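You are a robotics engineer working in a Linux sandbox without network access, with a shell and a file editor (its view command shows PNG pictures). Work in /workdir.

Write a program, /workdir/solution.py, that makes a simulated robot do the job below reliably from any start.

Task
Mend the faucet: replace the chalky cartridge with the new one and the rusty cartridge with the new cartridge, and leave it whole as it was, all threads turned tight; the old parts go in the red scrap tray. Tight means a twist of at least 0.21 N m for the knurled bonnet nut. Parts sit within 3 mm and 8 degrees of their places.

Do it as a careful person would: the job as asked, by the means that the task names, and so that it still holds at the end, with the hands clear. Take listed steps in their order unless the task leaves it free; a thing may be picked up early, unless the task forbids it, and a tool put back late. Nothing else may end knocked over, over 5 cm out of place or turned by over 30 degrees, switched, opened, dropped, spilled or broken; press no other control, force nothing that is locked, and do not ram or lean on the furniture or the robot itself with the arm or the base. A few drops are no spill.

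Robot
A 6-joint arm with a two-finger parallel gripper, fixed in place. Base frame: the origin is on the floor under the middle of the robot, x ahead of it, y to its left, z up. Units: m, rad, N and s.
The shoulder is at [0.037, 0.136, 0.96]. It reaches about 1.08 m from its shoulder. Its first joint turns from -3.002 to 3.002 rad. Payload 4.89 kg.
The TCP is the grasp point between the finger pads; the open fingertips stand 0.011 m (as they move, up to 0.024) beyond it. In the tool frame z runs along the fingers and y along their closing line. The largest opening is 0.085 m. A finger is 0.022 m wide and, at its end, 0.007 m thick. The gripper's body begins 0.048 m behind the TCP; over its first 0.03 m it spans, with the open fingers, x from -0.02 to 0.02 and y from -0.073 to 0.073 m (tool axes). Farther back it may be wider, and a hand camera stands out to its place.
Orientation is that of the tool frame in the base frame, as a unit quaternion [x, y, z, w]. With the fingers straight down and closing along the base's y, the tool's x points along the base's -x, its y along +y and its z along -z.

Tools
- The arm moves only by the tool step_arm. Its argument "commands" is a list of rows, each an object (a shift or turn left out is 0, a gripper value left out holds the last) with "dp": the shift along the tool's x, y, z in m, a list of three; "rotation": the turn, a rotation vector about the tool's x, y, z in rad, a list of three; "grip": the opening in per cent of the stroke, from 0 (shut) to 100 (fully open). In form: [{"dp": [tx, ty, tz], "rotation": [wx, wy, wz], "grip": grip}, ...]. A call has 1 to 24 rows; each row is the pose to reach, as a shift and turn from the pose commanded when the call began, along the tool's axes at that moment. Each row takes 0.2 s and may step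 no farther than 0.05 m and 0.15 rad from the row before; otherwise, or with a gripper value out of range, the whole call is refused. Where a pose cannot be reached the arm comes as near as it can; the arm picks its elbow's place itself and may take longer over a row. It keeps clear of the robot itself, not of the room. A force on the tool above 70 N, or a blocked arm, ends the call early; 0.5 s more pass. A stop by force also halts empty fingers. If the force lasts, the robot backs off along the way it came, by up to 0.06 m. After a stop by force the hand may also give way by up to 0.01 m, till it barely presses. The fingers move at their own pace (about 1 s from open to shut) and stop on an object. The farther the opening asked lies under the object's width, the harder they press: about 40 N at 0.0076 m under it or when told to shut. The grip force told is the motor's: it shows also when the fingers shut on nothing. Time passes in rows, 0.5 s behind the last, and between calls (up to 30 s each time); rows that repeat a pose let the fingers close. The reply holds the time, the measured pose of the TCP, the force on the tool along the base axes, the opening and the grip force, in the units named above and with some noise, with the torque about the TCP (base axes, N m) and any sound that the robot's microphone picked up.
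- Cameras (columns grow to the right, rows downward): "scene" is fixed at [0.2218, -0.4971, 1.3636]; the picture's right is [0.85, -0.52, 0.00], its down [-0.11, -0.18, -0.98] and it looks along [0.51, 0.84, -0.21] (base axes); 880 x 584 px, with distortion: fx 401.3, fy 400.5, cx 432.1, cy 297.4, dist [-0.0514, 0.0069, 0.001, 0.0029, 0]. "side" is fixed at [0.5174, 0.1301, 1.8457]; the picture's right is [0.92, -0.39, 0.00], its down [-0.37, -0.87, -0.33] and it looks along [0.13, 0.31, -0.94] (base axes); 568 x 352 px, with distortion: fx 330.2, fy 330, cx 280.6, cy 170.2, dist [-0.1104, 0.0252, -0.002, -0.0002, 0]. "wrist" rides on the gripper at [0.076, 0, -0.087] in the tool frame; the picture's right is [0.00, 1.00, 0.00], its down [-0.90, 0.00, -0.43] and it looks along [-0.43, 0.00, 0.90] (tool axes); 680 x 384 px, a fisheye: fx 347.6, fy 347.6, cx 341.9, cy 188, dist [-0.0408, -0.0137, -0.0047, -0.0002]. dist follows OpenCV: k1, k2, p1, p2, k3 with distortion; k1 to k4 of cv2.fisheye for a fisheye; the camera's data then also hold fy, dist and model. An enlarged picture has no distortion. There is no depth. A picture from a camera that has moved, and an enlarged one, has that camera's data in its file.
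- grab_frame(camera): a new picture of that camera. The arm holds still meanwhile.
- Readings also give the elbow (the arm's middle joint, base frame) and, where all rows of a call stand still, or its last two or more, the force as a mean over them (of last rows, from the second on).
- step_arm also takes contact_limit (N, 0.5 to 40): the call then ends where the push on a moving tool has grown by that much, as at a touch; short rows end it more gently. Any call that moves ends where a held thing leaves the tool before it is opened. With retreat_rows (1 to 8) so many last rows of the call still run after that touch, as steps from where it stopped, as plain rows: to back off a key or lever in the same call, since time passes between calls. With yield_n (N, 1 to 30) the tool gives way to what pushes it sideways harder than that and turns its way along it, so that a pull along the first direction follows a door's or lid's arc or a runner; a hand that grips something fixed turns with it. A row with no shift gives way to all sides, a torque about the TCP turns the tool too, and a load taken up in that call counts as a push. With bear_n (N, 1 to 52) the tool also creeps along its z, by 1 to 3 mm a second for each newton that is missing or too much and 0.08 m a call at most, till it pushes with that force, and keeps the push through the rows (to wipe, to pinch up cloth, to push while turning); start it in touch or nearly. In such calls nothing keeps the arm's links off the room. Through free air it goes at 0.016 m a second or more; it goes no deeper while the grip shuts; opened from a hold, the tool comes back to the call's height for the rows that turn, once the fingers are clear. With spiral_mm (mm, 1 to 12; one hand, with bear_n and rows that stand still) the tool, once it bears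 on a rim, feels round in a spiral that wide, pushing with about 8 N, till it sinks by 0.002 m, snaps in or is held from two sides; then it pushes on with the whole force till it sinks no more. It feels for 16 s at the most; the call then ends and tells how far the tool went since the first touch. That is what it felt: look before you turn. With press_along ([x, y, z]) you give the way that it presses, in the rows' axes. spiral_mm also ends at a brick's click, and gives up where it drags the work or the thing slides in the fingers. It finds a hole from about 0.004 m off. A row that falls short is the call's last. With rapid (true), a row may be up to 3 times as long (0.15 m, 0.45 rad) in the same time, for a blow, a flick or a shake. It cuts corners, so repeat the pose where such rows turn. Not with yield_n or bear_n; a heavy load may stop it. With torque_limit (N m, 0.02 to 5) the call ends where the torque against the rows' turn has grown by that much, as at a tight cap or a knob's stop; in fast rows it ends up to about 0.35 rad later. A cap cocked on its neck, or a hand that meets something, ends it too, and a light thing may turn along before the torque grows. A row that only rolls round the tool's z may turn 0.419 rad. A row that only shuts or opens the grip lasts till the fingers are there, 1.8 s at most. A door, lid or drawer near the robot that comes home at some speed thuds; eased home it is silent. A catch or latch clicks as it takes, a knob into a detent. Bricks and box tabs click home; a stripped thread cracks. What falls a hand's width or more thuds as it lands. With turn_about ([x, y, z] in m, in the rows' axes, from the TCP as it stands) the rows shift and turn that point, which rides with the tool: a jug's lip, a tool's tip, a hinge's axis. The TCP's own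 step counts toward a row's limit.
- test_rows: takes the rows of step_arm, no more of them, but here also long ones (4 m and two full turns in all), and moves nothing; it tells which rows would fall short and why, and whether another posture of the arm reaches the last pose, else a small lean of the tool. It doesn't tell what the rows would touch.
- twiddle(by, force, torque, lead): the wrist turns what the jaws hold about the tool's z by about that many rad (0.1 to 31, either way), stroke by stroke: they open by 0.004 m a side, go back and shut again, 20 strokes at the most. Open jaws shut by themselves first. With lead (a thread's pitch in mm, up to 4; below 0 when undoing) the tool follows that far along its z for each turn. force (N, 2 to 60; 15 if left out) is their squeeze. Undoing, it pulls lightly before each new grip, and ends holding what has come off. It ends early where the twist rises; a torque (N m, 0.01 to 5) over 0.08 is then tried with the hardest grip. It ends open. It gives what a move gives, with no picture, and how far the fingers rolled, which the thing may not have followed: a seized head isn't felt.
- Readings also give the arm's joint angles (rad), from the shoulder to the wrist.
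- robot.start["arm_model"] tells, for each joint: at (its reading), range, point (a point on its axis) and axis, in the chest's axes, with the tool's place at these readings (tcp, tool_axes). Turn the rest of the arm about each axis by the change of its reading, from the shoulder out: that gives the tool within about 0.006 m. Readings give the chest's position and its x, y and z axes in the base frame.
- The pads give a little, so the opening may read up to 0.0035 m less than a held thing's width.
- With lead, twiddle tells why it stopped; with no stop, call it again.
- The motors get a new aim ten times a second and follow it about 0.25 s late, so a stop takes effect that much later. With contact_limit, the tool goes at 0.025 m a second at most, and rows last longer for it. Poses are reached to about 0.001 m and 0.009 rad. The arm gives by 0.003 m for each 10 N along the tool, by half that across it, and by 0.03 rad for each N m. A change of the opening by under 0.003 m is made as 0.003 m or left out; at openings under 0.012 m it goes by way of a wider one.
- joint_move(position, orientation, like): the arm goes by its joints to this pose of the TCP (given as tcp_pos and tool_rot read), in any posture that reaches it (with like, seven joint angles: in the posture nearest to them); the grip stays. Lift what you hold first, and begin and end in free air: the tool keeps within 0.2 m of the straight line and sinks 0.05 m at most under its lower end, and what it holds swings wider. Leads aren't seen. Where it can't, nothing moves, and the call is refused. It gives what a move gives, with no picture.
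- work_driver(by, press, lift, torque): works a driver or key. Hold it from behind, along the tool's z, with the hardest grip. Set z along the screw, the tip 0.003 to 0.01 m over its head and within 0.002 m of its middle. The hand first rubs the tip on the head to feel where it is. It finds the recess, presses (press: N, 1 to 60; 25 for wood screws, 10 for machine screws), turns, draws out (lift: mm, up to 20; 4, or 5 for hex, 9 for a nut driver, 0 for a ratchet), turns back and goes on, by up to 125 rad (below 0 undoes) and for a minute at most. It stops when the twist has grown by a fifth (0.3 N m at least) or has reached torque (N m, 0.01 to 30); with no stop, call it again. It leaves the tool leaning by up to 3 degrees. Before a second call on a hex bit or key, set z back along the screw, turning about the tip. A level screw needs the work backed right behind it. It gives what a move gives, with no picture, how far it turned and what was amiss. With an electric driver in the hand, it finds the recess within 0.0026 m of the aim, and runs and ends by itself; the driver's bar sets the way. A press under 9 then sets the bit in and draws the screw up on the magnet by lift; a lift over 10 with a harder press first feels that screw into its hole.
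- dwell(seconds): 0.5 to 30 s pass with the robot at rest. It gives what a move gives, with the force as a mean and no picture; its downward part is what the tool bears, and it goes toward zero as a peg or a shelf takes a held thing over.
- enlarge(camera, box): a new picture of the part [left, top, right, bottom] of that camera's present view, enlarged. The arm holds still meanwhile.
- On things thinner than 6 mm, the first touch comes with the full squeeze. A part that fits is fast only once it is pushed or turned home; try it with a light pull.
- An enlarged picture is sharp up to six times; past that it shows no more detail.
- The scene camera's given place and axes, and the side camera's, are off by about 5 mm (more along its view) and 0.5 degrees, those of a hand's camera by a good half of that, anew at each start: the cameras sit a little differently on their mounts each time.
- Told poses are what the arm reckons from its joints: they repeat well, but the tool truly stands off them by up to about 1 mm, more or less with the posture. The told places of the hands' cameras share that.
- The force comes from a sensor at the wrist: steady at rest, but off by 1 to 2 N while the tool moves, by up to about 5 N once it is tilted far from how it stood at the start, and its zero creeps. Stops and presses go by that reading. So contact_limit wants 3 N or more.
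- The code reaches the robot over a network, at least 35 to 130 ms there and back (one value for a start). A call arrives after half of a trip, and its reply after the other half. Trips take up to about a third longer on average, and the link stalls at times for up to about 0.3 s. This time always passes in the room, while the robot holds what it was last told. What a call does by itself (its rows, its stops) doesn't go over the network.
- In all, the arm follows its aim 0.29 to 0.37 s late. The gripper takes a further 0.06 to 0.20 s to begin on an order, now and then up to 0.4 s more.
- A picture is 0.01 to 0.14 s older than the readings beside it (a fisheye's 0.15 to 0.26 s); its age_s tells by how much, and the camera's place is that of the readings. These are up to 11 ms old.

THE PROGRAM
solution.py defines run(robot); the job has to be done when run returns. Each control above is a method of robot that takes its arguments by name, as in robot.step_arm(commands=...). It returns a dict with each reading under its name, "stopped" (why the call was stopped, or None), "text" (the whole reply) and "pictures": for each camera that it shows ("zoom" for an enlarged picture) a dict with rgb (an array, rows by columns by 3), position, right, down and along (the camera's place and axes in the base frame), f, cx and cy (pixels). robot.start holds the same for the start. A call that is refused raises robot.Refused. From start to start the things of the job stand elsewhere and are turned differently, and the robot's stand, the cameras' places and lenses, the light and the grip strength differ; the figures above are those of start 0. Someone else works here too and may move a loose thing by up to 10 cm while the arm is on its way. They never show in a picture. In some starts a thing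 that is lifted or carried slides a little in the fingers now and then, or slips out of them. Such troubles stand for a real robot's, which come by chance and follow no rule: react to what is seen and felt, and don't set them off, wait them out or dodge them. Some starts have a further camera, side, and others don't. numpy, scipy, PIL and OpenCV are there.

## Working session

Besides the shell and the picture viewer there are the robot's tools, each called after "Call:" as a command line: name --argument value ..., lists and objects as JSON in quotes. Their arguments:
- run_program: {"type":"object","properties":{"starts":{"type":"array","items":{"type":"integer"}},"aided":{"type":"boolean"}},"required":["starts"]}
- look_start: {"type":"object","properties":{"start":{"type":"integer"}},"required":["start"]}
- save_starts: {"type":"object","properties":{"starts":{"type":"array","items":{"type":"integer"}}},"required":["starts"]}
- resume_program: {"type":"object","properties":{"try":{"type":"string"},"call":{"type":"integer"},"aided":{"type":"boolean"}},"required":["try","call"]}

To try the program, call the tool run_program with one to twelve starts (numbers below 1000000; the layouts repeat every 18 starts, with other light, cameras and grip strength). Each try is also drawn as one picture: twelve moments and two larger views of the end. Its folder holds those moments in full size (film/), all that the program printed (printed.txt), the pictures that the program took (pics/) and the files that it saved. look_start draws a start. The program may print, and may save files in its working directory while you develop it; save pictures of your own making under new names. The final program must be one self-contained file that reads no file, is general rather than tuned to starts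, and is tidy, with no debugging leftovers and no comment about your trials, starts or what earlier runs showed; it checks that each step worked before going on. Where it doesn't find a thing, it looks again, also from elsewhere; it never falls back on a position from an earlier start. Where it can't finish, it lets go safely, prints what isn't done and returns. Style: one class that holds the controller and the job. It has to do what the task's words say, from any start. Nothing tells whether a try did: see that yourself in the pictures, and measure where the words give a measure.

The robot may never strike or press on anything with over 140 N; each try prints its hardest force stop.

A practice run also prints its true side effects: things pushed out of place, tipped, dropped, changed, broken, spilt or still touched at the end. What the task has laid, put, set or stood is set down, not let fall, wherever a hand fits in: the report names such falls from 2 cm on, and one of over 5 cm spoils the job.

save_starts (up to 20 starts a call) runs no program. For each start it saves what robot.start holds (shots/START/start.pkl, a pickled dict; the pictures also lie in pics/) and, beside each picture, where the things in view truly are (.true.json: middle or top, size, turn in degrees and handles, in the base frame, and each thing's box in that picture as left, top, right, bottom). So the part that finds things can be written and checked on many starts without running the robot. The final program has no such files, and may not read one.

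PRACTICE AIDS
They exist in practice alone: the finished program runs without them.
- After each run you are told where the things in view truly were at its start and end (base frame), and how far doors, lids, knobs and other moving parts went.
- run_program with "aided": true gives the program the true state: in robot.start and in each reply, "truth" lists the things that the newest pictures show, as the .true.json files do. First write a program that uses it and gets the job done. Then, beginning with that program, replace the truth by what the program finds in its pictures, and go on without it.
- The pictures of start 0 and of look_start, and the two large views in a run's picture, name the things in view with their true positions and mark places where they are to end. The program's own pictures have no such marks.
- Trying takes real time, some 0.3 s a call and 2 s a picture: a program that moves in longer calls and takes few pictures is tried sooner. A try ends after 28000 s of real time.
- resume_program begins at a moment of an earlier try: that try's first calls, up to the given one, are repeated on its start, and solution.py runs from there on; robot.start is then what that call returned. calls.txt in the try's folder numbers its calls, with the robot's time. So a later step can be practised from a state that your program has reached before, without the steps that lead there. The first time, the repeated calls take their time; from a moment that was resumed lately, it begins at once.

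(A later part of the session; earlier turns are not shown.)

```bash
cd /workdir; cat dev/tail.py dev/inj.py dev/p.py dev/mk.sh dev/lv.py dev/pv.py dev/ed.py dev/off.py
```

```text
# ===== development instrumentation =====
import pickle as _pk, functools as _ft, time as _tm
np.set_printoptions(precision=4, suppress=True, linewidth=220)
class _Proxy:
    def __init__(s, robot, out):
        s._r = robot; s.start = robot.start; s.Refused = robot.Refused; s.log = []; s.out = out; s.n = 0; s.t = 0; s.truth = {}; s.seen = {}; s.tcp = np.zeros(3); s.limit = globals().get('LIMIT', 10**9)
    def __getattr__(s, name):
        f = getattr(s._r, name)
        def call(**kw):
            s.n += 1
            if s.n > s.limit: raise KeyboardInterrupt
            try: o = f(**kw)
            except s.Refused as e:
                s.log.append((name, kw, str(e))); s.out(f'  [{s.n}] REFUSED {e}'); raise
            r = dict(o)
            if r.get('pictures'): r['pictures'] = {k: {a: b for a, b in v.items() if a != 'rgb'} for k, v in r['pictures'].items()}
            s.log.append((name, kw, r)); s.t = o.get('time_s', s.t)
            if 'truth' in o:
                new = {}
                for x in o['truth']:
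                    if 'centre' in x and any(k in x['name'] for k in ('cartridge', 'handle', 'bonnet', 'demonstration', 'tray')): new.setdefault(x['name'], []).append(x)
                for nm, xs in new.items():
                    for x in xs:
                        old = s.seen.setdefault(nm, []); c = np.array(x['centre'])
                        near = [k for k in old if np.linalg.norm(np.array(k['centre']) - c) < 0.0025 and abs(k['tilt'] - x['tilt']) < 4]
                        if not near:
                            far = np.linalg.norm(c - s.tcp) > 0.075
                            if old and far: s.out(f"TRUTH {nm} {x['centre']} yaw {x['yaw']} tilt {x['tilt']}")
                            old.append(x); del old[:-(2 if nm in ('new cartridge', 'knurled bonnet nut') else 1) * (1 if far else 50)]
                s.truth = o['truth']
            s.tcp = np.array(o.get('tcp_pos', s.tcp))
            if name == 'step_arm':
                opt = {k: v for k, v in kw.items() if k != 'commands'}; c = kw['commands']
                s.out(f"  [{s.n}] t{s.t:.0f} {len(c)}r {'g%.0f' % c[0]['grip'] if 'grip' in c[0] else ''}{opt or ''} p{o['tcp_pos']} q6 {o['joint angles'][-1]} F{o['wrist_force']} Tz{o['torque'][2]} w{o['gripper_width']} {(o['stopped'] or '')[:110]} {o.get('heard') or ''}")
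            else: s.out(f"  [{s.n}] {name} {kw.get('box', '')}")
            return o
        return call
def _instrument(job, px, out):
    def terr(part, foot=None, axis=None):
        foot = part.foot if foot is None else foot; axis = part.axis if axis is None else axis
        m = foot + axis * part.height / 2; key = part.name.split()[-1]
        c = [np.array(t['centre']) - m for t in px.truth if key in t['name'] and 'centre' in t and 'union' not in t['name'] and 'holder' not in t['name']]
        return f'err{(-min(c, key=np.linalg.norm) * 1e3).round(1)}' if c else ''
    def wrap(name, after=None, before=None):
        f = getattr(job, name)
        @_ft.wraps(f)
        def g(*a, **k):
            if before: out(f'{name} {before(*a, **k)}')
            r = f(*a, **k)
            if after: out(f'{name}: {after(r, *a, **k)}')
            return r
        setattr(job, name, g)
    for n in ('take_off_handle', 'take_off_nut', 'scrap_cartridge', 'fit_cartridge', 'fit_nut', 'fit_handle', 'tighten', 'unscrew', 'press_home'):
        wrap(n, before=lambda v: f'== {v.name} call {px.n}')
    for n in ('search', 'turn_up', 'pick'): wrap(n, before=lambda p, *a, **k: f'{p.name} {p.foot} {p.axis}')
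    wrap('fit', after=lambda r, p, v, *a, **k: f'[{px.n}] {p.name} q{r.quality:.2f} {r.foot} {r.axis} {terr(p, r.foot, r.axis)}')
    wrap('calibrate', after=lambda r, h, c: f'mount {job.mount * 1e3} cast {job.cast}')
    wrap('measure_hold', after=lambda r: f'{job.held.name} hold {job.held.hold[0] * 1e3} {job.held.hold[1]}')
    wrap('plan_placing', after=lambda r, *a, **k: f'{r[0]} {r[1]} z{r[2][:, 2]} x{r[2][:, 0]}')
    wrap('cap_turn', after=lambda r, *a: f'{np.degrees(r)}')
    wrap('centre', before=lambda v, r: f'{v.name} moves {(r.foot - v.foot)[:2] * 1e3}')
def run(robot):
    lines = []; px = _Proxy(robot, lines.append); job = FaucetJob(px); _instrument(job, px, lines.append)
    import builtins
    def say(*a): builtins.print(f'[{px.n}]', *a); lines.append('PRINT ' + ' '.join(map(str, a)))
    globals()['print'] = say
    try:
        if 'scenario' in globals(): scenario(job, px)
        else: job.run()
    except KeyboardInterrupt: say('call limit')
    except Exception:
        import traceback; say(traceback.format_exc()[-900:])
    finally:
        open('log.txt', 'w').write('\n'.join(lines))
        st = dict(robot.start); st['pictures'] = {'wrist': st['pictures']['wrist']}
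        _pk.dump((st, px.log), open('replies.pkl', 'wb'))
LIMIT=2200
import random as _rd
def scenario(job, px):
    """drops things on purpose while they are carried, to practise the recovery"""
    rnd = _rd.Random(int(abs(px.start['tcp_pos'][0]) * 1e4) + globals().get('SEED', 0)); send = job.send; count = {}
    def lossy(poses, **o):
        p = job.held
        if p is not None and not o and len(poses) > 6 and job.span(poses[-1][0] - job.aim[0]) > 0.04 and count.get(p.name, 0) < MAXD and rnd.random() < PROB.get(p.name.split()[-2 if 'cartridge' in p.name else -1], 0):
            count[p.name] = count.get(p.name, 0) + 1
            k = rnd.randrange(1, min(len(poses) - 3, 22)); start, axes = job.aim
            rows = [{"dp": ((a - start) @ axes).tolist(), "rotation": Rotation.from_matrix(axes.T @ b).as_rotvec().tolist()} for a, b in poses[:k + 2]]
            for r in rows[k:]: r['grip'] = min(100, (p.width + 0.012) / 0.085 * 100)
            job.read(px.step_arm(commands=rows)); job.aim = poses[k + 1]
            px.dwell(seconds=1.0); job.grip(0.0); print('INJECTED drop', p.name, poses[k][0].round(3))
            job.aim = job.tcp, job.tool
            return 'the held thing left the tool'
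        return send(poses, **o)
    job.send = lossy
    job.run()
PROB=dict(handle=.4,nut=.4,new=.35,chalky=.5,rusty=.5); MAXD=1; SEED=0
#!/bin/bash
# mk.sh [extra.py ...] : builds the instrumented solution; mk.sh clean : the final one
cd /workdir
if [ "$1" = clean ]; then cp dev/main.py solution.py; else cat dev/main.py dev/tail.py "$@" > solution.py; fi
python3 -m py_compile solution.py && rm -rf __pycache__
#!/usr/bin/env python3
# lv.py run [from_call [to_call]] [-b brief]
import sys,re,glob
a=[x for x in sys.argv[1:] if not x.startswith('-')]; fl=[x for x in sys.argv[1:] if x.startswith('-')]
d=sorted(glob.glob(f'/workdir/runs/{a[0]}*'))[-1] if not a[0].startswith('/') else a[0]
lo=int(a[1]) if len(a)>1 else 0; hi=int(a[2]) if len(a)>2 else 10**9
n=0
for l in open(d+'/log.txt'):
    l=l.rstrip()
    m=re.match(r'  \[(\d+)\]',l)
    if m: n=int(m.group(1))
    if not lo<=n<=hi: continue
    if m and ('enlarge' in l or 'grab_frame' in l): continue
    if '-b' in fl and m and not re.search(r'stopped|pop|snap|thud|click|crack|REFUSED',l): continue
    if '-s' in fl and (m or l.startswith('fit:')) and not re.search(r'thud|crack|REFUSED|70 N|left|blocked',l): continue
    l=l.replace("{'contact_limit': ","cl").replace('the force on the tool changed by as much as','contact').replace(', ',' ').replace('[0. 0. 1.]','UP')
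    l=re.sub(r' +',' ',l)
    print(l[:200])
#!/usr/bin/env python3
# pv.py run cols width call... : montage of the pictures of my call numbers
import sys,glob,pickle,os
sys.path.insert(0,'/workdir/dev')
def picmap(d):
    st,log=pickle.load(open(d+'/replies.pkl','rb'))
    ns=[i+1 for i,(n,kw,r) in enumerate(log) if n in('grab_frame','enlarge') and isinstance(r,dict)]
    fs=sorted((f for f in glob.glob(d+'/pics/*.png') if not os.path.basename(f).startswith('000')),key=lambda f:int(os.path.basename(f).split('_')[0]))
    return dict(zip(ns,fs[len(fs)-len(ns):])),log,st
if __name__=='__main__':
    from mont import mont
    d=sorted(glob.glob(f'/workdir/runs/{sys.argv[1]}*'))[-1]
    m,_,_=picmap(d)
    mont('/workdir/pics/m.png',[m[int(c)] for c in sys.argv[4:]],int(sys.argv[2]),int(sys.argv[3]))
import re
class Ed:
    def __init__(s, f='/workdir/dev/main.py'): s.f=f; s.t=open(f).read()
    def rep(s,a,b):
        assert s.t.count(a)==1, (s.t.count(a), a); s.t=s.t.replace(a,b)
    def method(s,name,body):
        m=re.search(r'(    @\w+\n)?    def %s\(.*?(?=\n    (def |@|# ---)|\n\ndef )'%name,s.t,re.S); assert m,name
        s.t=s.t[:m.start()]+(body.strip('\n')+'\n' if body.strip() else '')+s.t[m.end()+(0 if body.strip() else 1):]
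    def save(s): open(s.f,'w').write(s.t)
"""offline helpers"""
import sys,pickle,glob,numpy as np,importlib
sys.path.insert(0,'/workdir/dev')
from PIL import Image
import main as M
from pv import picmap
np.set_printoptions(precision=4,suppress=True,linewidth=200)
class R:
    class Refused(Exception): pass
class Run:
    def __init__(s,name):
        s.d=sorted(glob.glob(f'/workdir/runs/{name}*'))[-1]
        s.pics,s.log,s.start=picmap(s.d); r=R(); r.start=s.start; s.job=M.FaucetJob(r)
        import re
        for l in open(s.d+'/log.txt'):
            m=re.match(r'calibrate: mount \[(.*?)\] cast \[(.*?)\]',l)
            if m: s.job.mount=np.array(m[1].split(),float)/1e3; s.job.cast=np.array(m[2].split(),float)
    def view(s,n):
        k=n-1
        while s.log[k][0]!='step_arm' and k>0: k-=1
        s.job.read(s.log[k][2])
        p=dict(list(s.log[n-1][2]['pictures'].values())[0]); p['rgb']=np.array(Image.open(s.pics[n]).convert('RGB'))
        return s.job.make_view(p)
    def truth(s,n): return s.log[n-1][2].get('truth',[])
import cv2
def overlay(j,v,part,foot,axis,name,size=None):
    im=np.ascontiguousarray(np.clip(v.rgb*(170/np.percentile(v.rgb,80)),0,255).astype(np.uint8)).copy()
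    _,px,_=j.outline(v,part,foot,axis,True)
    for p in px: cv2.circle(im,(int(round(p[0])),int(round(p[1]))),1,(0,255,0),-1)
    Image.fromarray(im).save(name); return name
```

```bash
cd /workdir; sed -n 1020,1066p dev/main.py; ls runs | tail -30; for s in 2 4; do echo "=== s$s"; python3 dev/lv.py 018_start$s 0 3000 -s | grep -v "^plan_placing\|^measure_hold\|^centre" | cut -c1-150 | tail -n +5 | head -120; done
```

```text
    def overview(self, place):
        """A wide view from high over a place; it also adds to the map of the bare table."""
        tool = self.facing(self.bearing(place), -0.2)
        self.travel(self.within_reach(np.append(place[:2], self.seat + 0.25), tool[:, 2]), tool)
        if self.held is None:
            self.grip(0.085)
        view = self.shoot()
        light = np.log(cv2.GaussianBlur(view.rgb.astype(np.float32), (0, 0), 1.5) + 25)
        slope = np.hypot(*np.gradient(light, axis=(0, 1))).max(-1)
        plain = (slope < 0.012) & (np.ptp(light - np.log(self.cast), axis=-1) < 0.15)
        self.smooth |= self.to_grid(view, ndimage.binary_erosion(plain, iterations=2), self.seat + TABLE)
        return view

    def map_table(self, valve=None):
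        """Map the bare table anew round a valve, or round the whole faucet."""
        middle, along, back = self.frame()
        self.smooth[:] = False
        for right in (-0.2, 0.1):
            view = self.overview(middle + right * along)
        pixels = np.rint(self.project(view, self.grid[self.bare()] + TABLE * UP)).astype(int)
        pixels = pixels[((pixels >= 0) & (pixels < view.rgb.shape[1::-1])).all(1)]
        self.balance(view.rgb[pixels[:, 1], pixels[:, 0]])
        if valve is not None:
            valve.mapped = True

    def bare(self):
        """The smooth cells that hang together with the table just behind the faucet."""
        middle, along, back = self.frame()
        right, behind = (self.grid - middle) @ along, (self.grid - middle) @ back
        labels, _ = ndimage.label(ndimage.binary_opening(self.smooth & ~self.over_deck(self.grid)))
        votes = np.bincount(labels[(np.abs(right) < 0.2) & (np.abs(behind - 0.15) < 0.05)], minlength=2)
        return labels == 1 + votes[1:].argmax()

    def to_grid(self, view, mask, level):
        """Lay a picture's mask on the grid at this level; what the hand hides is left out."""
        points = np.dstack([self.grid[..., :2], np.full(self.grid.shape[:2], level)]).reshape(-1, 3)
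        shown = self.sample(mask.astype(np.float32), self.project(view, points)) > 0.5
        shown[shown] = ~self.behind_fingers(view, points[shown])
        if self.held is not None:
            eye = self.camera(view)[0]
            shown[shown] = self.trace(self.held, self.held.foot, self.held.axis, eye, points[shown] - eye)[0] == HOLE
        return shown.reshape(self.grid.shape[:2])

    def lettering(self, handle):
        """The word on a handle's cap as last seen, sampled in rings from the faucet's long axis on."""
        along = self.frame()[1]
011_start1
012_start0
012_start5
013_start1
013_start10
013_start12
013_start14
013_start17
013_start2
013_start3
013_start6
013_start7
013_start9
014_start0
015_start1
016_start1
017_start0
017_start14
017_start2
017_start3
017_start5
017_start7
018_start10
018_start11
018_start12
018_start2
018_start4
018_start6
018_start8
018_start9
=== s2
take_off_handle == hot valve call 49
pick hot handle [0.2581 0.7413 0.8245] UP
TRUTH hot handle [0.126 0.793 0.821] yaw -27.0 tilt 0
take_off_handle == hot valve call 72
take_off_nut == hot valve call 75
unscrew == hot valve call 78
TRUTH knurled bonnet nut [0.217 0.709 0.852] yaw -111.0 tilt 0
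take_off_nut == hot valve call 136
scrap_cartridge == hot valve call 140
pick chalky cartridge [0.2581 0.7412 0.8245] UP
 [146] t253 8r p[0.3346 0.6834 1.0745] q6 -0.33 F[0.1 -0.2 -0.7] Tz0.0 w0.0256 thud
PRINT INJECTED drop chalky cartridge [0.31 0.704 1.075]
PRINT Trying again to put the chalky cartridge in the scrap tray: the chalky cartridge slipped out
scrap_cartridge == hot valve call 150
search chalky cartridge [0.3323 0.6795 0.7601] UP
TRUTH chalky cartridge [0.316 0.748 0.832] yaw -12.0 tilt 85
search chalky cartridge [0.3092 0.7153 0.8365] [0.1692 0.9843 0.05 ]
pick chalky cartridge [0.3099 0.7159 0.8332] [0.166 0.985 0.0471]
TRUTH chalky cartridge [0.413 0.577 1.052] yaw -37.0 tilt 82
TRUTH chalky cartridge [0.498 0.473 0.813] yaw -44.0 tilt 84
scrap_cartridge == hot valve call 203
fit_cartridge == hot valve call 206
pick new cartridge [0.1521 0.9122 0.7742] UP
TRUTH new cartridge [0.258 0.742 0.898] yaw 110.0 tilt 2
TRUTH new cartridge [0.055 0.888 0.772] yaw -21.0 tilt 85
fit_cartridge == hot valve call 230
fit_nut == hot valve call 233
pick hot nut [0.218 0.7091 0.8201] UP
TRUTH knurled bonnet nut [0.258 0.741 0.912] yaw -111.0 tilt 0
fit_nut == hot valve call 251
tighten == hot valve call 254
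fit_nut == hot valve call 315
fit_handle == hot valve call 318
cap_turn: 14.999999999999998
pick hot handle [0.1255 0.7929 0.7601] UP
TRUTH hot handle [0.258 0.742 0.94] yaw -42.0 tilt 0
fit_handle == hot valve call 340
press_home == hot valve call 343
pick hot handle [0.2579 0.7416 0.8245] UP
fit_handle == hot valve call 355
take_off_handle == cold valve call 358
pick cold handle [0.4086 0.6043 0.8248] UP
TRUTH cold handle [0.478 0.753 0.82] yaw -42.0 tilt 0
take_off_handle == cold valve call 380
take_off_nut == cold valve call 383
TRUTH knurled bonnet nut [0.409 0.604 0.853] yaw -42.0 tilt 0
unscrew == cold valve call 386
TRUTH knurled bonnet nut [0.46 0.625 0.828] yaw -127.0 tilt 0
PRINT INJECTED drop cold nut [0.461 0.625 0.937]
PRINT Trying again to take off the cold nut: the cold nut slipped out
take_off_nut == cold valve call 443
search cold nut [0.4616 0.6249 0.7601] UP
scrap_cartridge == cold valve call 459
pick rusty cartridge [0.4086 0.6043 0.8248] UP
TRUTH rusty cartridge [0.419 0.587 1.048] yaw -73.0 tilt 11
TRUTH rusty cartridge [0.553 0.484 0.836] yaw -89.0 tilt 0
scrap_cartridge == cold valve call 472
fit_cartridge == cold valve call 475
turn_up new cartridge [0.0761 0.9113 0.7705] [-0.6841 -0.725 0.0801]
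pick new cartridge [0.0761 0.9113 0.7705] [-0.6841 -0.725 0.0801]
TRUTH new cartridge [0.199 0.728 0.877] yaw 140.0 tilt 1
TRUTH new cartridge [0.258 0.741 0.856] yaw 110.0 tilt 0
PRINT Trying again to fit the new cold cartridge: no ground under the new cartridge where it was expected
TRUTH new cartridge [0.181 0.778 1.045] yaw 63.0 tilt 45
TRUTH new cartridge [0.258 0.741 0.856] yaw 110.0 tilt 0
TRUTH new cartridge [0.411 0.61 1.044] yaw 43.0 tilt 46
TRUTH new cartridge [0.412 0.665 0.87] yaw -27.0 tilt 1
TRUTH new cartridge [0.258 0.741 0.856] yaw 110.0 tilt 0
PRINT While backing off: no ground under the new cartridge where it was expected
fit_cartridge == cold valve call 503
PRINT Trying again to fit the new cold cartridge: cannot make out the new cartridge
fit_cartridge == cold valve call 523
pick new cartridge [0.4121 0.6656 0.8221] [-0.0053 0.0011 1. ]
fit_cartridge == cold valve call 551
fit_nut == cold valve call 554
pick cold nut [0.459 0.6247 0.8225] UP
TRUTH knurled bonnet nut [0.41 0.604 0.91] yaw -127.0 tilt 0
fit_nut == cold valve call 576
tighten == cold valve call 579
fit_nut == cold valve call 641
fit_handle == cold valve call 644
cap_turn: 359.0
pick cold handle [0.478 0.7534 0.7601] UP
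TRUTH cold handle [0.409 0.604 0.939] yaw -42.0 tilt 0
fit_handle == cold valve call 666
press_home == cold valve call 669
pick cold handle [0.409 0.6045 0.8248] UP
fit_handle == cold valve call 681
PRINT The faucet is mended.
=== s4
take_off_handle == hot valve call 49
pick hot handle [0.223 0.6871 0.8231] UP
TRUTH hot handle [0.22 0.838 0.821] yaw -46.0 tilt 0
take_off_handle == hot valve call 72
take_off_nut == hot valve call 75
unscrew == hot valve call 78
TRUTH knurled bonnet nut [0.169 0.674 0.853] yaw -128.0 tilt 0
take_off_nut == hot valve call 136
scrap_cartridge == hot valve call 140
pick chalky cartridge [0.223 0.6872 0.8231] UP
TRUTH chalky cartridge [0.471 0.413 0.782] yaw -113.0 tilt 97
 [148] t261 12r p[0.4332 0.4246 0.8608] q6 -0.159 F[0.1 0.3 -0.3] Tz0.0 w0.0254 thud
TRUTH chalky cartridge [0.469 0.413 0.776] yaw -107.0 tilt 85
PRINT INJECTED drop chalky cartridge [0.433 0.425 0.892]
PRINT Trying again to put the chalky cartridge in the scrap tray: the chalky cartridge slipped out
scrap_cartridge == hot valve call 152
search chalky cartridge [0.4329 0.4245 0.7587] UP
fit_cartridge == hot valve call 172
pick new cartridge [0.0399 0.8408 0.7718] UP
TRUTH new cartridge [0.222 0.687 0.899] yaw -3.0 tilt 0
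TRUTH new cartridge [0.03 0.764 0.772] yaw -55.0 tilt 85
fit_cartridge == hot valve call 199
fit_nut == hot valve call 202
pick hot nut [0.1705 0.6736 0.8187] UP
TRUTH knurled bonnet nut [0.222 0.687 0.912] yaw -129.0 tilt 0
fit_nut == hot valve call 221
tighten == hot valve call 224
fit_nut == hot valve call 293
fit_handle == hot valve call 296
cap_turn: 0.0
pick hot handle [0.221 0.8373 0.7587] UP
TRUTH hot handle [0.211 0.858 0.782] yaw 21.0 tilt 89
PRINT INJECTED drop hot handle [0.221 0.837 0.893]
PRINT Trying again to put on the hot handle: the hot handle slipped out
fit_handle == hot valve call 311
search hot handle [0.2216 0.8376 0.7587] UP
turn_up hot handle [0.2252 0.8235 0.7818] [-0.3744 0.9273 -0.004 ]
pick hot handle [0.2252 0.8235 0.7818] [-0.3744 0.9273 -0.004 ]
fit_handle == hot valve call 334
turn_up hot handle [0.2576 0.8765 0.7811] [-0.9282 -0.372 -0.011 ]
pick hot handle [0.2576 0.8765 0.7811] [-0.9282 -0.372 -0.011 ]
TRUTH hot handle [0.164 0.677 0.882] yaw 158.0 tilt 1
fit_handle == hot valve call 350
cap_turn: 204.0
pick hot handle [0.1649 0.677 0.8187] UP
TRUTH hot handle [0.223 0.688 0.939] yaw -47.0 tilt 0
fit_handle == hot valve call 376
press_home == hot valve call 379
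pick hot handle [0.2234 0.6876 0.8231] UP
fit_handle == hot valve call 394
take_off_handle == cold valve call 397
pick cold handle [0.3635 0.5395 0.8233] UP
TRUTH cold handle [0.414 0.717 0.82] yaw -17.0 tilt 1
take_off_handle == cold valve call 420
take_off_nut == cold valve call 423
TRUTH knurled bonnet nut [0.363 0.54 0.853] yaw -46.0 tilt 0
unscrew == cold valve call 426
TRUTH knurled bonnet nut [0.417 0.557 0.851] yaw -130.0 tilt 0
take_off_nut == cold valve call 483
scrap_cartridge == cold valve call 487
pick rusty cartridge [0.3635 0.5394 0.8233] UP
TRUTH rusty cartridge [0.467 0.489 0.798] yaw 82.0 tilt 25
 [495] t879 5r p[0.409 0.4175 1.0731] q6 -0.195 F[-0.3 -0.1 -0.4] Tz0.01 w0.0254 thud
TRUTH rusty cartridge [0.464 0.506 0.772] yaw 30.0 tilt 85
PRINT INJECTED drop rusty cartridge [0.403 0.445 1.073]
PRINT Trying again to put the rusty cartridge in the scrap tray: the rusty cartridge slipped out
scrap_cartridge == cold valve call 498
search rusty cartridge [0.407 0.4154 0.7587] UP
pick rusty cartridge [0.4761 0.4754 0.7691] [-0.3802 0.9217 0.0776]
TRUTH rusty cartridge [0.368 0.512 1.06] yaw -55.0 tilt 110
TRUTH rusty cartridge [0.473 0.353 0.814] yaw -120.0 tilt 85
scrap_cartridge == cold valve call 535
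fit_cartridge == cold valve call 538
turn_up new cartridge [0.0572 0.7838 0.7687] [-0.7911 -0.6074 0.0718]
pick new cartridge [0.0572 0.7838 0.7687] [-0.7911 -0.6074 0.0718]
TRUTH new cartridge [0.172 0.893 0.818] yaw -145.0 tilt 1
TRUTH new cartridge [0.222 0.688 0.856] yaw -3.0 tilt 0
PRINT Trying again to fit the new cold cartridge: no ground under the new cartridge where it was expected
TRUTH new cartridge [0.136 0.83 0.784] yaw -68.0 tilt 58
 [556] t987 16r p[0.1698 0.8141 1.0742] q6 0.473 F[0.8 1.0 0.1] Tz0.06 w0.0254 thud
TRUTH new cartridge [0.222 0.688 0.856] yaw -3.0 tilt 0
PRINT INJECTED drop new cartridge [0.171 0.819 1.073]
PRINT While backing off: the new cartridge slipped out
fit_cartridge == cold valve call 559
search new cartridge [0.1754 0.8339 0.7587] UP
turn_up new cartridge [0.1641 0.8416 0.765 ] [-0.7903 -0.3455 0.5061]
pick new cartridge [0.1641 0.8416 0.765 ] [-0.7903 -0.3455 0.5061]
TRUTH new cartridge [0.22 0.862 0.82] yaw -101.0 tilt 1
TRUTH new cartridge [0.222 0.688 0.856] yaw -3.0 tilt 0
fit_cartridge == cold valve call 588
pick new cartridge [0.2212 0.8617 0.7587] UP
TRUTH new cartridge [0.364 0.54 0.9] yaw -86.0 tilt 0
TRUTH new cartridge [0.222 0.688 0.856] yaw -3.0 tilt 0
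fit_cartridge == cold valve call 608
fit_nut == cold valve call 611
pick cold nut [0.4183 0.558 0.8187] UP
TRUTH knurled bonnet nut [0.363 0.539 0.912] yaw -130.0 tilt 0
fit_nut == cold valve call 629
tighten == cold valve call 632
fit_nut == cold valve call 699
fit_handle == cold valve call 702
cap_turn: 29.000000000000004
pick cold handle [0.4141 0.7167 0.7587] UP
 [713] t1251 6r p[0.3992 0.6569 0.9605] q6 -0.3 F[-0.2 -0.2 -0.3] Tz-0.01 w0.0554 thud
TRUTH cold handle [0.441 0.72 0.782] yaw -47.0 tilt 89
PRINT INJECTED drop cold handle [0.407 0.687 0.96 ]
PRINT Trying again to put on the cold handle: the cold handle slipped out
fit_handle == cold valve call 717
search cold handle [0.3991 0.6567 0.7587] UP
turn_up cold handle [0.415 0.6954 0.7807] [0.7401 0.6724 0.0116]
pick cold handle [0.415 0.6954 0.7807] [0.7401 0.6724 0.0116]
TRUTH cold handle [0.201 0.889 0.805] yaw -92.0 tilt 90
fit_handle == cold valve call 746
turn_up cold handle [0.1647 0.8921 0.7802] [ 0.999 -0.0447 0. ]
pick cold handle [0.1647 0.8921 0.7802] [ 0.999 -0.0447 0. ]
PRINT Trying again to put on the cold handle: no room to put the cold handle
TRUTH cold handle [0.154 0.743 1.062] yaw -6.0 tilt 80
TRUTH cold handle [0.354 0.527 1.062] yaw -28.0 tilt 80
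TRUTH cold handle [0.43 0.731 0.806] yaw 16.0 tilt 90
fit_handle == cold valve call 767
```

```bash
cd /workdir; python3 dev/lv.py 018_start2 474 552 | cut -c1-190
```

```text
 [474] t814 2r g100 p[0.5526 0.4845 1.0748] q6 -0.178 F[-0.7 0.1 -0.4] Tz0.02 w0.0852
fit_cartridge == cold valve call 475
 [476] t818 16r p[0.4096 0.6042 0.9345] q6 1.004 F[-0.5 -0.2 0.7] Tz0.03 w0.0852
 [478] t823 22r p[0.4094 0.6041 0.9346] q6 -1.391 F[-0.7 -0.3 0.3] Tz0.02 w0.0852
fit: [479] cold valve q0.74 [0.4086 0.6043 0.8248] UP err[ 2.6 -366.7 48.3]
centre cold valve moves [-0.0534 0.0165]
 [480] t824 2r g100 p[0.4094 0.6041 0.9346] q6 -1.391 F[-0.7 -0.2 0.3] Tz0.02 w0.0852
 [481] t830 22r p[0.0186 0.853 0.8434] q6 0.672 F[-1.4 -0.8 0.5] Tz0.06 w0.0852
fit: [482] new cartridge q0.98 [0.076 0.9112 0.7707] [-0.6841 -0.7254 0.0759] err[-0.9 -0.1 1.2]
fit: [482] new cartridge q0.97 [0.0761 0.9113 0.7705] [-0.6841 -0.725 0.0801] err[-0.8 0.1 1.1]
turn_up new cartridge [0.0761 0.9113 0.7705] [-0.6841 -0.725 0.0801]
pick new cartridge [0.0761 0.9113 0.7705] [-0.6841 -0.725 0.0801]
 [483] t832 2r g35 p[0.0186 0.853 0.8436] q6 0.67 F[-1.4 -0.6 0.4] Tz0.06 w0.03
 [484] t833 5r p[0.0274 0.8615 0.8177] q6 0.66 F[-1.6 -0.7 0.4] Tz0.05 w0.03
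 [485] t835 7r cl6} p[0.0377 0.8716 0.7905] q6 0.648 F[-1.8 -0.2 0.7] Tz0.02 w0.03
 [486] t837 2r g0 p[0.0376 0.8715 0.7906] q6 0.648 F[-1.7 -0.3 0.9] Tz0.03 w0.0136
 [487] t838 3r cl12} p[0.0378 0.8717 0.7994] q6 0.648 F[-1.6 -0.6 -0.2] Tz0.03 w0.0136
plan_placing: [0.1975 0.7287 0.8201] UP z[ 0.7465 -0.377 -0.5483] x[ 0.4894 -0.2472 0.8363]
TRUTH new cartridge [0.199 0.728 0.877] yaw 140.0 tilt 1
TRUTH new cartridge [0.258 0.741 0.856] yaw 110.0 tilt 0
 [488] t844 24r p[0.1835 0.7355 0.9022] q6 -0.941 F[0.2 0.1 -0.9] Tz0.06 w0.0136
fit: [489] new cartridge q0.61 [0.1974 0.7282 0.8529] [-0.0021 0. 1. ] err[-1.7 0.2 7.9]
fit: [489] new cartridge q0.61 [0.1974 0.7282 0.8529] [-0.0021 0. 1. ] err[-1.7 0.2 7.9]
fit: [489] new cartridge q0.60 [0.1974 0.7282 0.8529] [-0.0021 0. 1. ] err[-1.7 0.2 7.9]
fit: [489] new cartridge q0.67 [0.199 0.7274 0.8437] [ 0.0148 -0.0086 0.9999] err[ 0.5 -0.8 -1.3]
fit: [489] new cartridge q0.67 [0.199 0.7274 0.8435] [ 0.0153 -0.0089 0.9998] err[ 0.5 -0.9 -1.5]
fit: [489] new cartridge q0.41 [0.1895 0.7324 0.8489] [ 0.1877 -0.097 0.9774] err[-3.5 1.3 3.1]
fit: [489] new cartridge q0.41 [0.1891 0.7325 0.8461] [ 0.2237 -0.1153 0.9678] err[-2.8 0.9 0.1]
fit: [489] new cartridge q0.67 [0.199 0.7274 0.8437] [ 0.0147 -0.0085 0.9999] err[ 0.4 -0.8 -1.3]
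fit: [489] new cartridge q0.67 [0.199 0.7274 0.8435] [ 0.0153 -0.0089 0.9998] err[ 0.5 -0.9 -1.5]
measure_hold: new cartridge hold [-32.662 0. 40.0635] [ 0.8363 -0. -0.5483]
 [490] t845 3r p[0.1834 0.7355 0.895] q6 -0.941 F[0.1 -0.6 -0.8] Tz0.17 w0.0136
 [491] t848 8r cl4} p[0.1835 0.7356 0.8774] q6 -0.942 F[-0.1 -0.6 0.5] Tz0.19 w0.0136 stopped in row 8: contact was asked; the commanded pose now lies on the ro
PRINT Trying again to fit the new cold cartridge: no ground under the new cartridge where it was expected
 [492] t849 3r cl12} p[0.1837 0.7357 0.8855] q6 -0.942 F[0.0 -0.7 -1.1] Tz0.15 w0.0136
TRUTH new cartridge [0.181 0.778 1.045] yaw 63.0 tilt 45
TRUTH new cartridge [0.258 0.741 0.856] yaw 110.0 tilt 0
 [493] t854 21r p[0.1803 0.772 1.0752] q6 -0.164 F[-0.6 -0.4 -0.4] Tz0.01 w0.0136
TRUTH new cartridge [0.411 0.61 1.044] yaw 43.0 tilt 46
 [495] t857 13r p[0.4072 0.6054 1.0744] q6 -0.178 F[-0.7 -0.1 -0.5] Tz0.01 w0.0136
plan_placing: [0.4135 0.6647 0.8201] UP z[-0.8086 0.2135 -0.5483] x[-0.5301 0.14 0.8363]
TRUTH new cartridge [0.412 0.665 0.87] yaw -27.0 tilt 1
TRUTH new cartridge [0.258 0.741 0.856] yaw 110.0 tilt 0
 [497] t862 21r p[0.4281 0.6607 0.8949] q6 0.627 F[-1.0 0.4 0.6] Tz0.05 w0.0136
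fit: [498] new cartridge q0.58 [0.4134 0.6649 0.8467] [-0.0054 0.0008 1. ] err[ 1.2 -0. 8.7]
fit: [498] new cartridge q0.58 [0.4134 0.6649 0.8467] [-0.0054 0.0008 1. ] err[ 1.2 -0. 8.7]
fit: [498] new cartridge q0.58 [0.4134 0.6649 0.8467] [-0.0054 0.0008 1. ] err[ 1.2 -0. 8.7]
fit: [498] new cartridge q0.55 [0.4113 0.6655 0.837 ] [-0.0086 0.0016 1. ] err[-1. 0.6 -1. ]
fit: [498] new cartridge q0.57 [0.4112 0.6655 0.8367] [-0.0106 0.0021 0.9999] err[-1.1 0.6 -1.3]
fit: [498] new cartridge q0.32 [0.421 0.663 0.8417] [-0.1852 0.0481 0.9815] err[ 3.1 -0.5 3.2]
fit: [498] new cartridge q0.28 [0.4218 0.6627 0.8397] [-0.2366 0.0617 0.9697] err[ 2.2 -0.4 0.7]
fit: [498] new cartridge q0.55 [0.4113 0.6655 0.837 ] [-0.0086 0.0016 1. ] err[-1. 0.6 -1. ]
fit: [498] new cartridge q0.57 [0.4112 0.6655 0.8363] [-0.0128 0.0027 0.9999] err[-1.2 0.6 -1.7]
measure_hold: new cartridge hold [-31.727 0. 39.4433] [ 0.8363 -0. -0.5483]
 [499] t864 3r p[0.4289 0.6601 0.8926] q6 0.625 F[-1.0 0.4 0.8] Tz0.01 w0.0136
 [500] t866 7r cl4} p[0.429 0.6613 0.8774] q6 0.627 F[-0.5 0.3 1.7] Tz0.05 w0.0136 stopped in row 7: contact was asked; the commanded pose now lies on the ro
PRINT While backing off: no ground under the new cartridge where it was expected
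 [501] t867 24r cl4} p[0.4291 0.6612 0.8774] q6 0.627 F[-0.4 0.2 1.2] Tz0.05 w0.0136 stopped in row 2: contact was asked; the commanded pose now lies on the ro
 [502] t868 2r g35 p[0.4291 0.6612 0.8774] q6 0.627 F[-0.7 0.2 0.9] Tz0.04 w0.0296
 [503] t869 4r p[0.4289 0.6613 0.927] q6 0.627 F[-1.1 0.4 0.6] Tz0.01 w0.0296
fit_cartridge == cold valve call 503
 [504] t870 2r g35 p[0.429 0.6613 0.9269] q6 0.627 F[-1.1 0.5 0.5] Tz0.02 w0.0296
 [505] t873 11r p[0.4243 0.6625 0.9494] q6 1.077 F[-0.8 0.2 0.0] Tz0.02 w0.0296
fit: [506] new cartridge q0.90 [0.412 0.6655 0.8221] [-0.0054 0.0008 1. ] err[-1.1 0.6 2.1]
fit: [506] new cartridge q0.68 [0.4107 0.6658 0.8292] [-0.0054 0.0008 1. ] err[-2.4 0.9 9.2]
 [507] t875 2r g35 p[0.4243 0.6625 0.9493] q6 1.077 F[-0.6 0.0 -0.1] Tz0.02 w0.0296
 [508] t880 22r p[0.4172 0.657 0.941] q6 -1.307 F[-1.0 -0.1 0.6] Tz0.0 w0.0296
fit: [509] new cartridge q0.93 [0.4126 0.6649 0.8214] [-0.0054 0.0008 1. ] err[-0.6 -0.1 1.4]
fit: [509] new cartridge q0.93 [0.4128 0.6646 0.8221] [-0.0054 0.0008 1. ] err[-0.4 -0.4 2.1]
 [510] t881 2r g35 p[0.4172 0.657 0.9411] q6 -1.307 F[-1.0 -0.3 0.4] Tz0.01 w0.0296
 [511] t886 22r p[0.4228 0.662 0.9416] q6 1.072 F[-1.1 0.1 0.0] Tz0.01 w0.0296
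fit: [512] new cartridge q0.89 [0.4118 0.6655 0.8222] [-0.0054 0.0008 1. ] err[-1.3 0.5 2.2]
fit: [512] new cartridge q0.89 [0.4119 0.6655 0.8221] [-0.0053 0.0008 1. ] err[-1.3 0.5 2.1]
 [513] t887 2r g35 p[0.4228 0.662 0.9415] q6 1.072 F[-0.8 0.3 0.1] Tz0.01 w0.0296
 [514] t892 22r p[0.417 0.6567 0.9409] q6 -1.309 F[-0.5 0.1 0.0] Tz0.0 w0.0296
fit: [515] new cartridge q0.92 [0.4129 0.6651 0.8213] [-0.0053 0.0008 1. ] err[-0.3 0.1 1.3]
fit: [515] new cartridge q0.92 [0.4131 0.6647 0.8221] [-0.0053 0.0009 1. ] err[-0.1 -0.3 2.1]
 [516] t894 2r g35 p[0.417 0.6568 0.9409] q6 -1.309 F[-0.5 0.1 0.0] Tz0.0 w0.0296
 [517] t899 22r p[0.4231 0.6624 0.9413] q6 1.073 F[-1.1 0.2 0.1] Tz0.0 w0.0296
fit: [518] new cartridge q0.89 [0.4118 0.6654 0.8223] [-0.0053 0.0009 1. ] err[-1.4 0.5 2.3]
fit: [518] new cartridge q0.89 [0.4118 0.6654 0.8221] [-0.0053 0.001 1. ] err[-1.3 0.5 2.1]
 [519] t900 2r g35 p[0.4231 0.6624 0.9414] q6 1.073 F[-1.0 0.0 0.1] Tz0.0 w0.0296
 [520] t905 22r p[0.417 0.657 0.941] q6 -1.309 F[-1.2 0.1 -0.3] Tz0.0 w0.0296
fit: [521] new cartridge q0.91 [0.4128 0.6648 0.8215] [-0.0053 0.001 1. ] err[-0.4 -0.1 1.5]
fit: [521] new cartridge q0.91 [0.413 0.6646 0.8221] [-0.0053 0.001 1. ] err[-0.2 -0.4 2.1]
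PRINT Trying again to fit the new cold cartridge: cannot make out the new cartridge
 [522] t906 2r g54 p[0.4169 0.657 0.941] q6 -1.309 F[-1.5 0.0 -0.1] Tz-0.01 w0.0456
 [523] t908 4r p[0.4169 0.6568 0.9912] q6 -1.309 F[-0.8 0.0 -0.3] Tz0.01 w0.0456
fit_cartridge == cold valve call 523
 [524] t909 2r g54 p[0.417 0.6568 0.9911] q6 -1.309 F[-1.0 0.0 -0.3] Tz0.01 w0.0456
 [525] t914 23r p[0.4231 0.6618 0.9412] q6 1.075 F[-0.8 0.0 0.0] Tz0.03 w0.0456
fit: [526] new cartridge q0.89 [0.4119 0.6654 0.8224] [-0.0053 0.001 1. ] err[-1.3 0.5 2.4]
fit: [526] new cartridge q0.90 [0.412 0.6654 0.8221] [-0.0053 0.001 1. ] err[-1.2 0.5 2.1]
 [527] t916 2r g54 p[0.4231 0.6618 0.9413] q6 1.075 F[-0.9 0.0 0.0] Tz0.03 w0.0456
 [528] t921 22r p[0.4171 0.657 0.9416] q6 -1.306 F[-1.6 0.2 -0.6] Tz0.0 w0.0456
fit: [529] new cartridge q0.93 [0.4128 0.6646 0.8214] [-0.0053 0.001 1. ] err[-0.4 -0.3 1.4]
fit: [529] new cartridge q0.93 [0.4129 0.6643 0.8221] [-0.0053 0.0011 1. ] err[-0.2 -0.6 2.1]
 [530] t922 2r g54 p[0.4171 0.657 0.9416] q6 -1.304 F[-1.5 0.2 -0.8] Tz0.0 w0.0456
 [531] t927 22r p[0.4229 0.6617 0.9409] q6 1.073 F[-1.4 0.2 -0.1] Tz0.02 w0.0456
fit: [532] new cartridge q0.89 [0.4121 0.6656 0.822 ] [-0.0053 0.0011 1. ] err[-1. 0.6 2. ]
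fit: [532] new cartridge q0.89 [0.4121 0.6656 0.8221] [-0.0053 0.0011 1. ] err[-1. 0.6 2.1]
pick new cartridge [0.4121 0.6656 0.8221] [-0.0053 0.0011 1. ]
 [533] t928 2r g35 p[0.4229 0.6616 0.9409] q6 1.073 F[-1.3 0.1 -0.3] Tz0.02 w0.0296
 [534] t930 5r p[0.4173 0.6641 0.9112] q6 1.082 F[-1.4 -0.1 -0.1] Tz0.03 w0.0296
 [535] t932 6r cl6} p[0.4142 0.6651 0.8813] q6 1.086 F[-1.2 0.0 -0.2] Tz0.02 w0.0296
 [536] t934 2r g0 p[0.4142 0.6651 0.8813] q6 1.086 F[-1.3 -0.1 0.1] Tz0.02 w0.014
 [537] t935 3r cl12} p[0.4141 0.6651 0.8899] q6 1.086 F[-1.0 0.0 -0.8] Tz-0.01 w0.014
plan_placing: [0.4086 0.6043 0.8248] UP z[-0.1286 0.0294 -0.9913] x[-0.9664 0.2207 0.1319]
 [538] t937 7r p[0.4113 0.6038 0.9277] q6 1.028 F[-1.0 0.7 -0.2] Tz0.04 w0.014
fit: [539] new cartridge q0.81 [0.4087 0.6045 0.8675] [0.0048 0.0002 1. ] err[-1.2 0.5 1.5]
fit: [539] new cartridge q0.81 [0.4087 0.6045 0.8675] [0.0048 0.0002 1. ] err[-1.2 0.5 1.5]
fit: [539] new cartridge q0.81 [0.4087 0.6045 0.8675] [0.0048 0.0002 1. ] err[-1.2 0.5 1.5]
fit: [539] new cartridge q0.85 [0.4081 0.6046 0.8682] [ 0.0161 -0.0024 0.9999] err[-1.4 0.5 2.2]
fit: [539] new cartridge q0.88 [0.4083 0.6045 0.8675] [ 0.0191 -0.0031 0.9998] err[-1.1 0.4 1.5]
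fit: [539] new cartridge q0.60 [0.4222 0.6018 0.8536] [-0.1144 0.0272 0.9931] err[ 8.5 -1.3 -12.6]
fit: [539] new cartridge q0.58 [0.4224 0.6017 0.853 ] [-0.1129 0.0268 0.9932] err[ 8.8 -1.4 -13.2]
fit: [539] new cartridge q0.75 [0.4037 0.6054 0.8561] [ 0.3809 -0.0852 0.9207] err[ 5.9 -1.3 -12.4]
fit: [539] new cartridge q0.36 [0.4084 0.6042 0.8494] [-0.0074 0.0029 1. ] err[ -1.9 0.3 -16.6]
measure_hold: new cartridge hold [-5.5264 0. 60.0565] [ 0.1319 -0. -0.9913]
 [540] t938 3r p[0.4115 0.604 0.9288] q6 1.028 F[-1.3 0.5 -0.3] Tz0.04 w0.014
 [541] t940 3r p[0.411 0.6036 0.9178] q6 1.028 F[-1.5 0.0 -0.2] Tz0.03 w0.014
 [542] t945 24r cl4} p[0.411 0.6037 0.8858] q6 1.028 F[-1.7 0.1 0.4] Tz0.01 w0.014 stopped in row 24: contact was asked; the commanded pose now lies on the r
 [543] t946 3r p[0.411 0.6037 0.8857] q6 1.028 F[-2.3 -0.6 4.7] Tz0.0 w0.014
 [544] t947 2r p[0.411 0.6037 0.8857] q6 1.028 F[-3.1 -1.5 8.8] Tz-0.01 w0.014
 [545] t948 1r p[0.411 0.6037 0.8857] q6 1.028 F[-3.0 -1.2 8.6] Tz0.0 w0.014
 [546] t949 1r p[0.4109 0.6037 0.8857] q6 1.028 F[-3.1 -1.2 8.6] Tz0.0 w0.014
 [547] t950 1r p[0.4108 0.6037 0.8856] q6 1.031 F[-3.2 -1.1 10.7] Tz0.0 w0.014
 [548] t951 4r p[0.4108 0.6037 0.8856] q6 1.031 F[-1.5 0.1 2.7] Tz0.02 w0.014
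 [549] t952 1r p[0.4108 0.6037 0.8856] q6 1.031 F[-1.5 0.3 2.7] Tz0.02 w0.014
 [550] t953 1r p[0.4108 0.6037 0.8857] q6 1.031 F[-1.1 0.3 0.3] Tz0.01 w0.014
 [551] t954 2r g35 p[0.4108 0.6037 0.8857] q6 1.031 F[-1.3 0.2 0.1] Tz0.02 w0.0296
fit_cartridge == cold valve call 551
 [552] t956 2r g35 p[0.4108 0.6037 0.8857] q6 1.031 F[-1.3 0.2 0.0] Tz0.02 w0.0296
```

```bash
cd /workdir; python3 dev/lv.py 018_start4 538 556 | cut -c1-190; python3 dev/lv.py 018_start4 746 900 -s | cut -c1-190
```

```text
fit_cartridge == cold valve call 538
 [539] t953 14r p[0.3632 0.5389 0.9337] q6 0.983 F[-0.3 0.1 -0.3] Tz0.01 w0.085
 [541] t958 22r p[0.3636 0.5396 0.9329] q6 -1.419 F[-0.6 -0.1 -0.4] Tz0.02 w0.085
fit: [542] cold valve q0.75 [0.3632 0.5392 0.8233] UP err[ 28.2 -360.8 46.8]
centre cold valve moves [-0.3474 -0.2813]
 [543] t959 2r g100 p[0.3636 0.5396 0.9329] q6 -1.419 F[-0.5 -0.2 -0.4] Tz0.0 w0.085
 [544] t964 21r p[-0.0128 0.7358 0.841] q6 0.901 F[-0.5 -1.1 -1.2] Tz0.07 w0.085
fit: [545] new cartridge q0.96 [0.0554 0.7824 0.7695] [-0.7913 -0.6039 0.0956] err[ 0.1 -1. 0.5]
fit: [545] new cartridge q0.93 [0.0572 0.7838 0.7687] [-0.7911 -0.6074 0.0718] err[ 1.9 0.3 -1. ]
turn_up new cartridge [0.0572 0.7838 0.7687] [-0.7911 -0.6074 0.0718]
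pick new cartridge [0.0572 0.7838 0.7687] [-0.7911 -0.6074 0.0718]
 [546] t966 2r g35 p[-0.0128 0.7359 0.8412] q6 0.901 F[-0.3 -0.9 -1.4] Tz0.08 w0.0293
 [547] t968 5r p[0.0001 0.744 0.8146] q6 0.871 F[-0.6 -0.8 -1.4] Tz0.03 w0.0293
 [548] t970 6r cl6} p[0.0128 0.7513 0.7883] q6 0.85 F[-0.6 -0.8 -1.2] Tz0.04 w0.0293
 [549] t971 2r g0 p[0.0128 0.7513 0.7883] q6 0.852 F[-0.5 -0.5 -0.9] Tz0.04 w0.014
 [550] t973 3r cl12} p[0.0129 0.751 0.7974] q6 0.852 F[-0.2 -0.6 -1.2] Tz0.03 w0.014
plan_placing: [0.1732 0.8932 0.7587] UP z[-0.8017 0.2654 -0.5356] x[-0.5085 0.1683 0.8445]
TRUTH new cartridge [0.172 0.893 0.818] yaw -145.0 tilt 1
 [551] t978 21r p[0.1883 0.8878 0.8398] q6 1.197 F[1.4 1.0 -0.2] Tz0.14 w0.014
TRUTH new cartridge [0.222 0.688 0.856] yaw -3.0 tilt 0
fit: [552] new cartridge q0.46 [0.1736 0.8932 0.7912] [-0.0018 -0.0035 1. ] err[1.6 0.1 4.2]
fit: [552] new cartridge q0.46 [0.1736 0.8932 0.7914] [-0.0018 -0.0035 1. ] err[1.6 0.1 4.4]
fit: [552] new cartridge q0.46 [0.1736 0.8932 0.7912] [-0.0018 -0.0035 1. ] err[1.6 0.1 4.2]
fit: [552] new cartridge q0.49 [0.17 0.8942 0.7759] [-0.0188 0.0021 0.9998] err[ -2.6 1.3 -11.1]
fit: [552] new cartridge q0.43 [0.1692 0.8946 0.7719] [-0.0283 0.0053 0.9996] err[ -3.7 1.8 -15.1]
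fit: [552] new cartridge q0.31 [0.1826 0.89 0.7831] [-0.2806 0.0887 0.9557] err[ 1.6 -0.1 -5.3]
fit: [552] new cartridge q0.26 [0.1807 0.8909 0.7746] [-0.27 0.0852 0.9591] err[ 0. 0.6 -13.7]
fit: [552] new cartridge q0.55 [0.1673 0.8956 0.7771] [ 0.0519 -0.0211 0.9984] err[ -3.1 1.9 -10. ]
fit: [552] new cartridge q0.48 [0.1699 0.8943 0.7755] [-0.0198 0.0025 0.9998] err[ -2.7 1.4 -11.5]
measure_hold: new cartridge hold [-32.4988 0. 39.1447] [ 0.8445 0. -0.5356]
 [553] t979 3r p[0.1883 0.8877 0.8326] q6 1.197 F[1.0 1.0 -0.1] Tz0.12 w0.014
 [554] t982 8r cl4} p[0.188 0.888 0.8132] q6 1.197 F[1.7 1.2 0.9] Tz0.15 w0.014 stopped in row 8: contact was asked; the commanded pose now lies on the ro
PRINT Trying again to fit the new cold cartridge: no ground under the new cartridge where it was expected
 [555] t983 3r cl12} p[0.1879 0.8877 0.8215] q6 1.197 F[1.6 1.0 -0.6] Tz0.12 w0.014
TRUTH new cartridge [0.136 0.83 0.784] yaw -68.0 tilt 58
 [556] t987 16r p[0.1698 0.8141 1.0742] q6 0.473 F[0.8 1.0 0.1] Tz0.06 w0.0254 thud
TRUTH new cartridge [0.222 0.688 0.856] yaw -3.0 tilt 0
fit_handle == cold valve call 746
turn_up cold handle [0.1647 0.8921 0.7802] [ 0.999 -0.0447 0. ]
pick cold handle [0.1647 0.8921 0.7802] [ 0.999 -0.0447 0. ]
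PRINT Trying again to put on the cold handle: no room to put the cold handle
TRUTH cold handle [0.154 0.743 1.062] yaw -6.0 tilt 80
TRUTH cold handle [0.354 0.527 1.062] yaw -28.0 tilt 80
plan_placing: [0.4391 0.6951 0.7802] [-0.2765 0.961 0. ] z[ 0.0998 -0.344 -0.9337] x[ 0.2579 -0.8973 0.3582]
TRUTH cold handle [0.43 0.731 0.806] yaw 16.0 tilt 90
measure_hold: cold handle hold [47.8021 0. 26.4169] [-0.9337 -0. -0.3582]
fit_handle == cold valve call 767
turn_up cold handle [0.4369 0.6941 0.7802] [-0.27 0.9629 0. ]
pick cold handle [0.4369 0.6941 0.7802] [-0.27 0.9629 0. ]
PRINT Trying again to put on the cold handle: no room to put the cold handle
TRUTH cold handle [0.154 0.744 1.063] yaw -6.0 tilt 79
TRUTH cold handle [0.354 0.527 1.062] yaw -28.0 tilt 80
plan_placing: [0.4298 0.6817 0.7802] [-0.0142 0.9999 0. ] z[ 0.0046 -0.3657 -0.9307] x[ 0.0135 -0.9306 0.3657]
TRUTH cold handle [0.429 0.718 0.807] yaw 1.0 tilt 89
measure_hold: cold handle hold [47.7125 0. 25.7671] [-0.9307 -0. -0.3657]
fit_handle == cold valve call 790
turn_up cold handle [0.4318 0.6825 0.7802] [-0.0121 0.9999 0. ]
pick cold handle [0.4318 0.6825 0.7802] [-0.0121 0.9999 0. ]
plan_placing: [0.4761 0.7277 0.7802] [-0.8702 0.4926 0. ] z[ 0.0025 -0.0014 -1. ] x[ 0.8702 -0.4926 0.0028]
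measure_hold: cold handle hold [47.0462 -0. 9.6564] [-1. -0. -0.0028]
fit_handle == cold valve call 804
turn_up cold handle [0.4742 0.7225 0.7815] [-0.8715 0.4903 0.012 ]
pick cold handle [0.4742 0.7225 0.7815] [-0.8715 0.4903 0.012 ]
plan_placing: [0.3412 0.4852 0.8187] UP z[-0.2383 0.8361 -0.4942] x[ 0.1355 -0.4753 -0.8693]
TRUTH cold handle [0.341 0.487 0.881] yaw 9.0 tilt 0
measure_hold: cold handle hold [43.6664 -0. 34.5631] [-0.8693 0. -0.4942]
fit_handle == cold valve call 820
cap_turn: 236.00000000000003
pick cold handle [0.3426 0.4868 0.8187] UP
TRUTH cold handle [0.365 0.54 0.939] yaw 132.0 tilt 1
measure_hold: cold handle hold [ 1.1929 -0. 57.3671] [-0.0039 0. -1. ]
fit_handle == cold valve call 840
press_home == cold valve call 843
pick cold handle [0.3638 0.5394 0.8233] UP
fit_handle == cold valve call 858
PRINT The faucet is mended.
```

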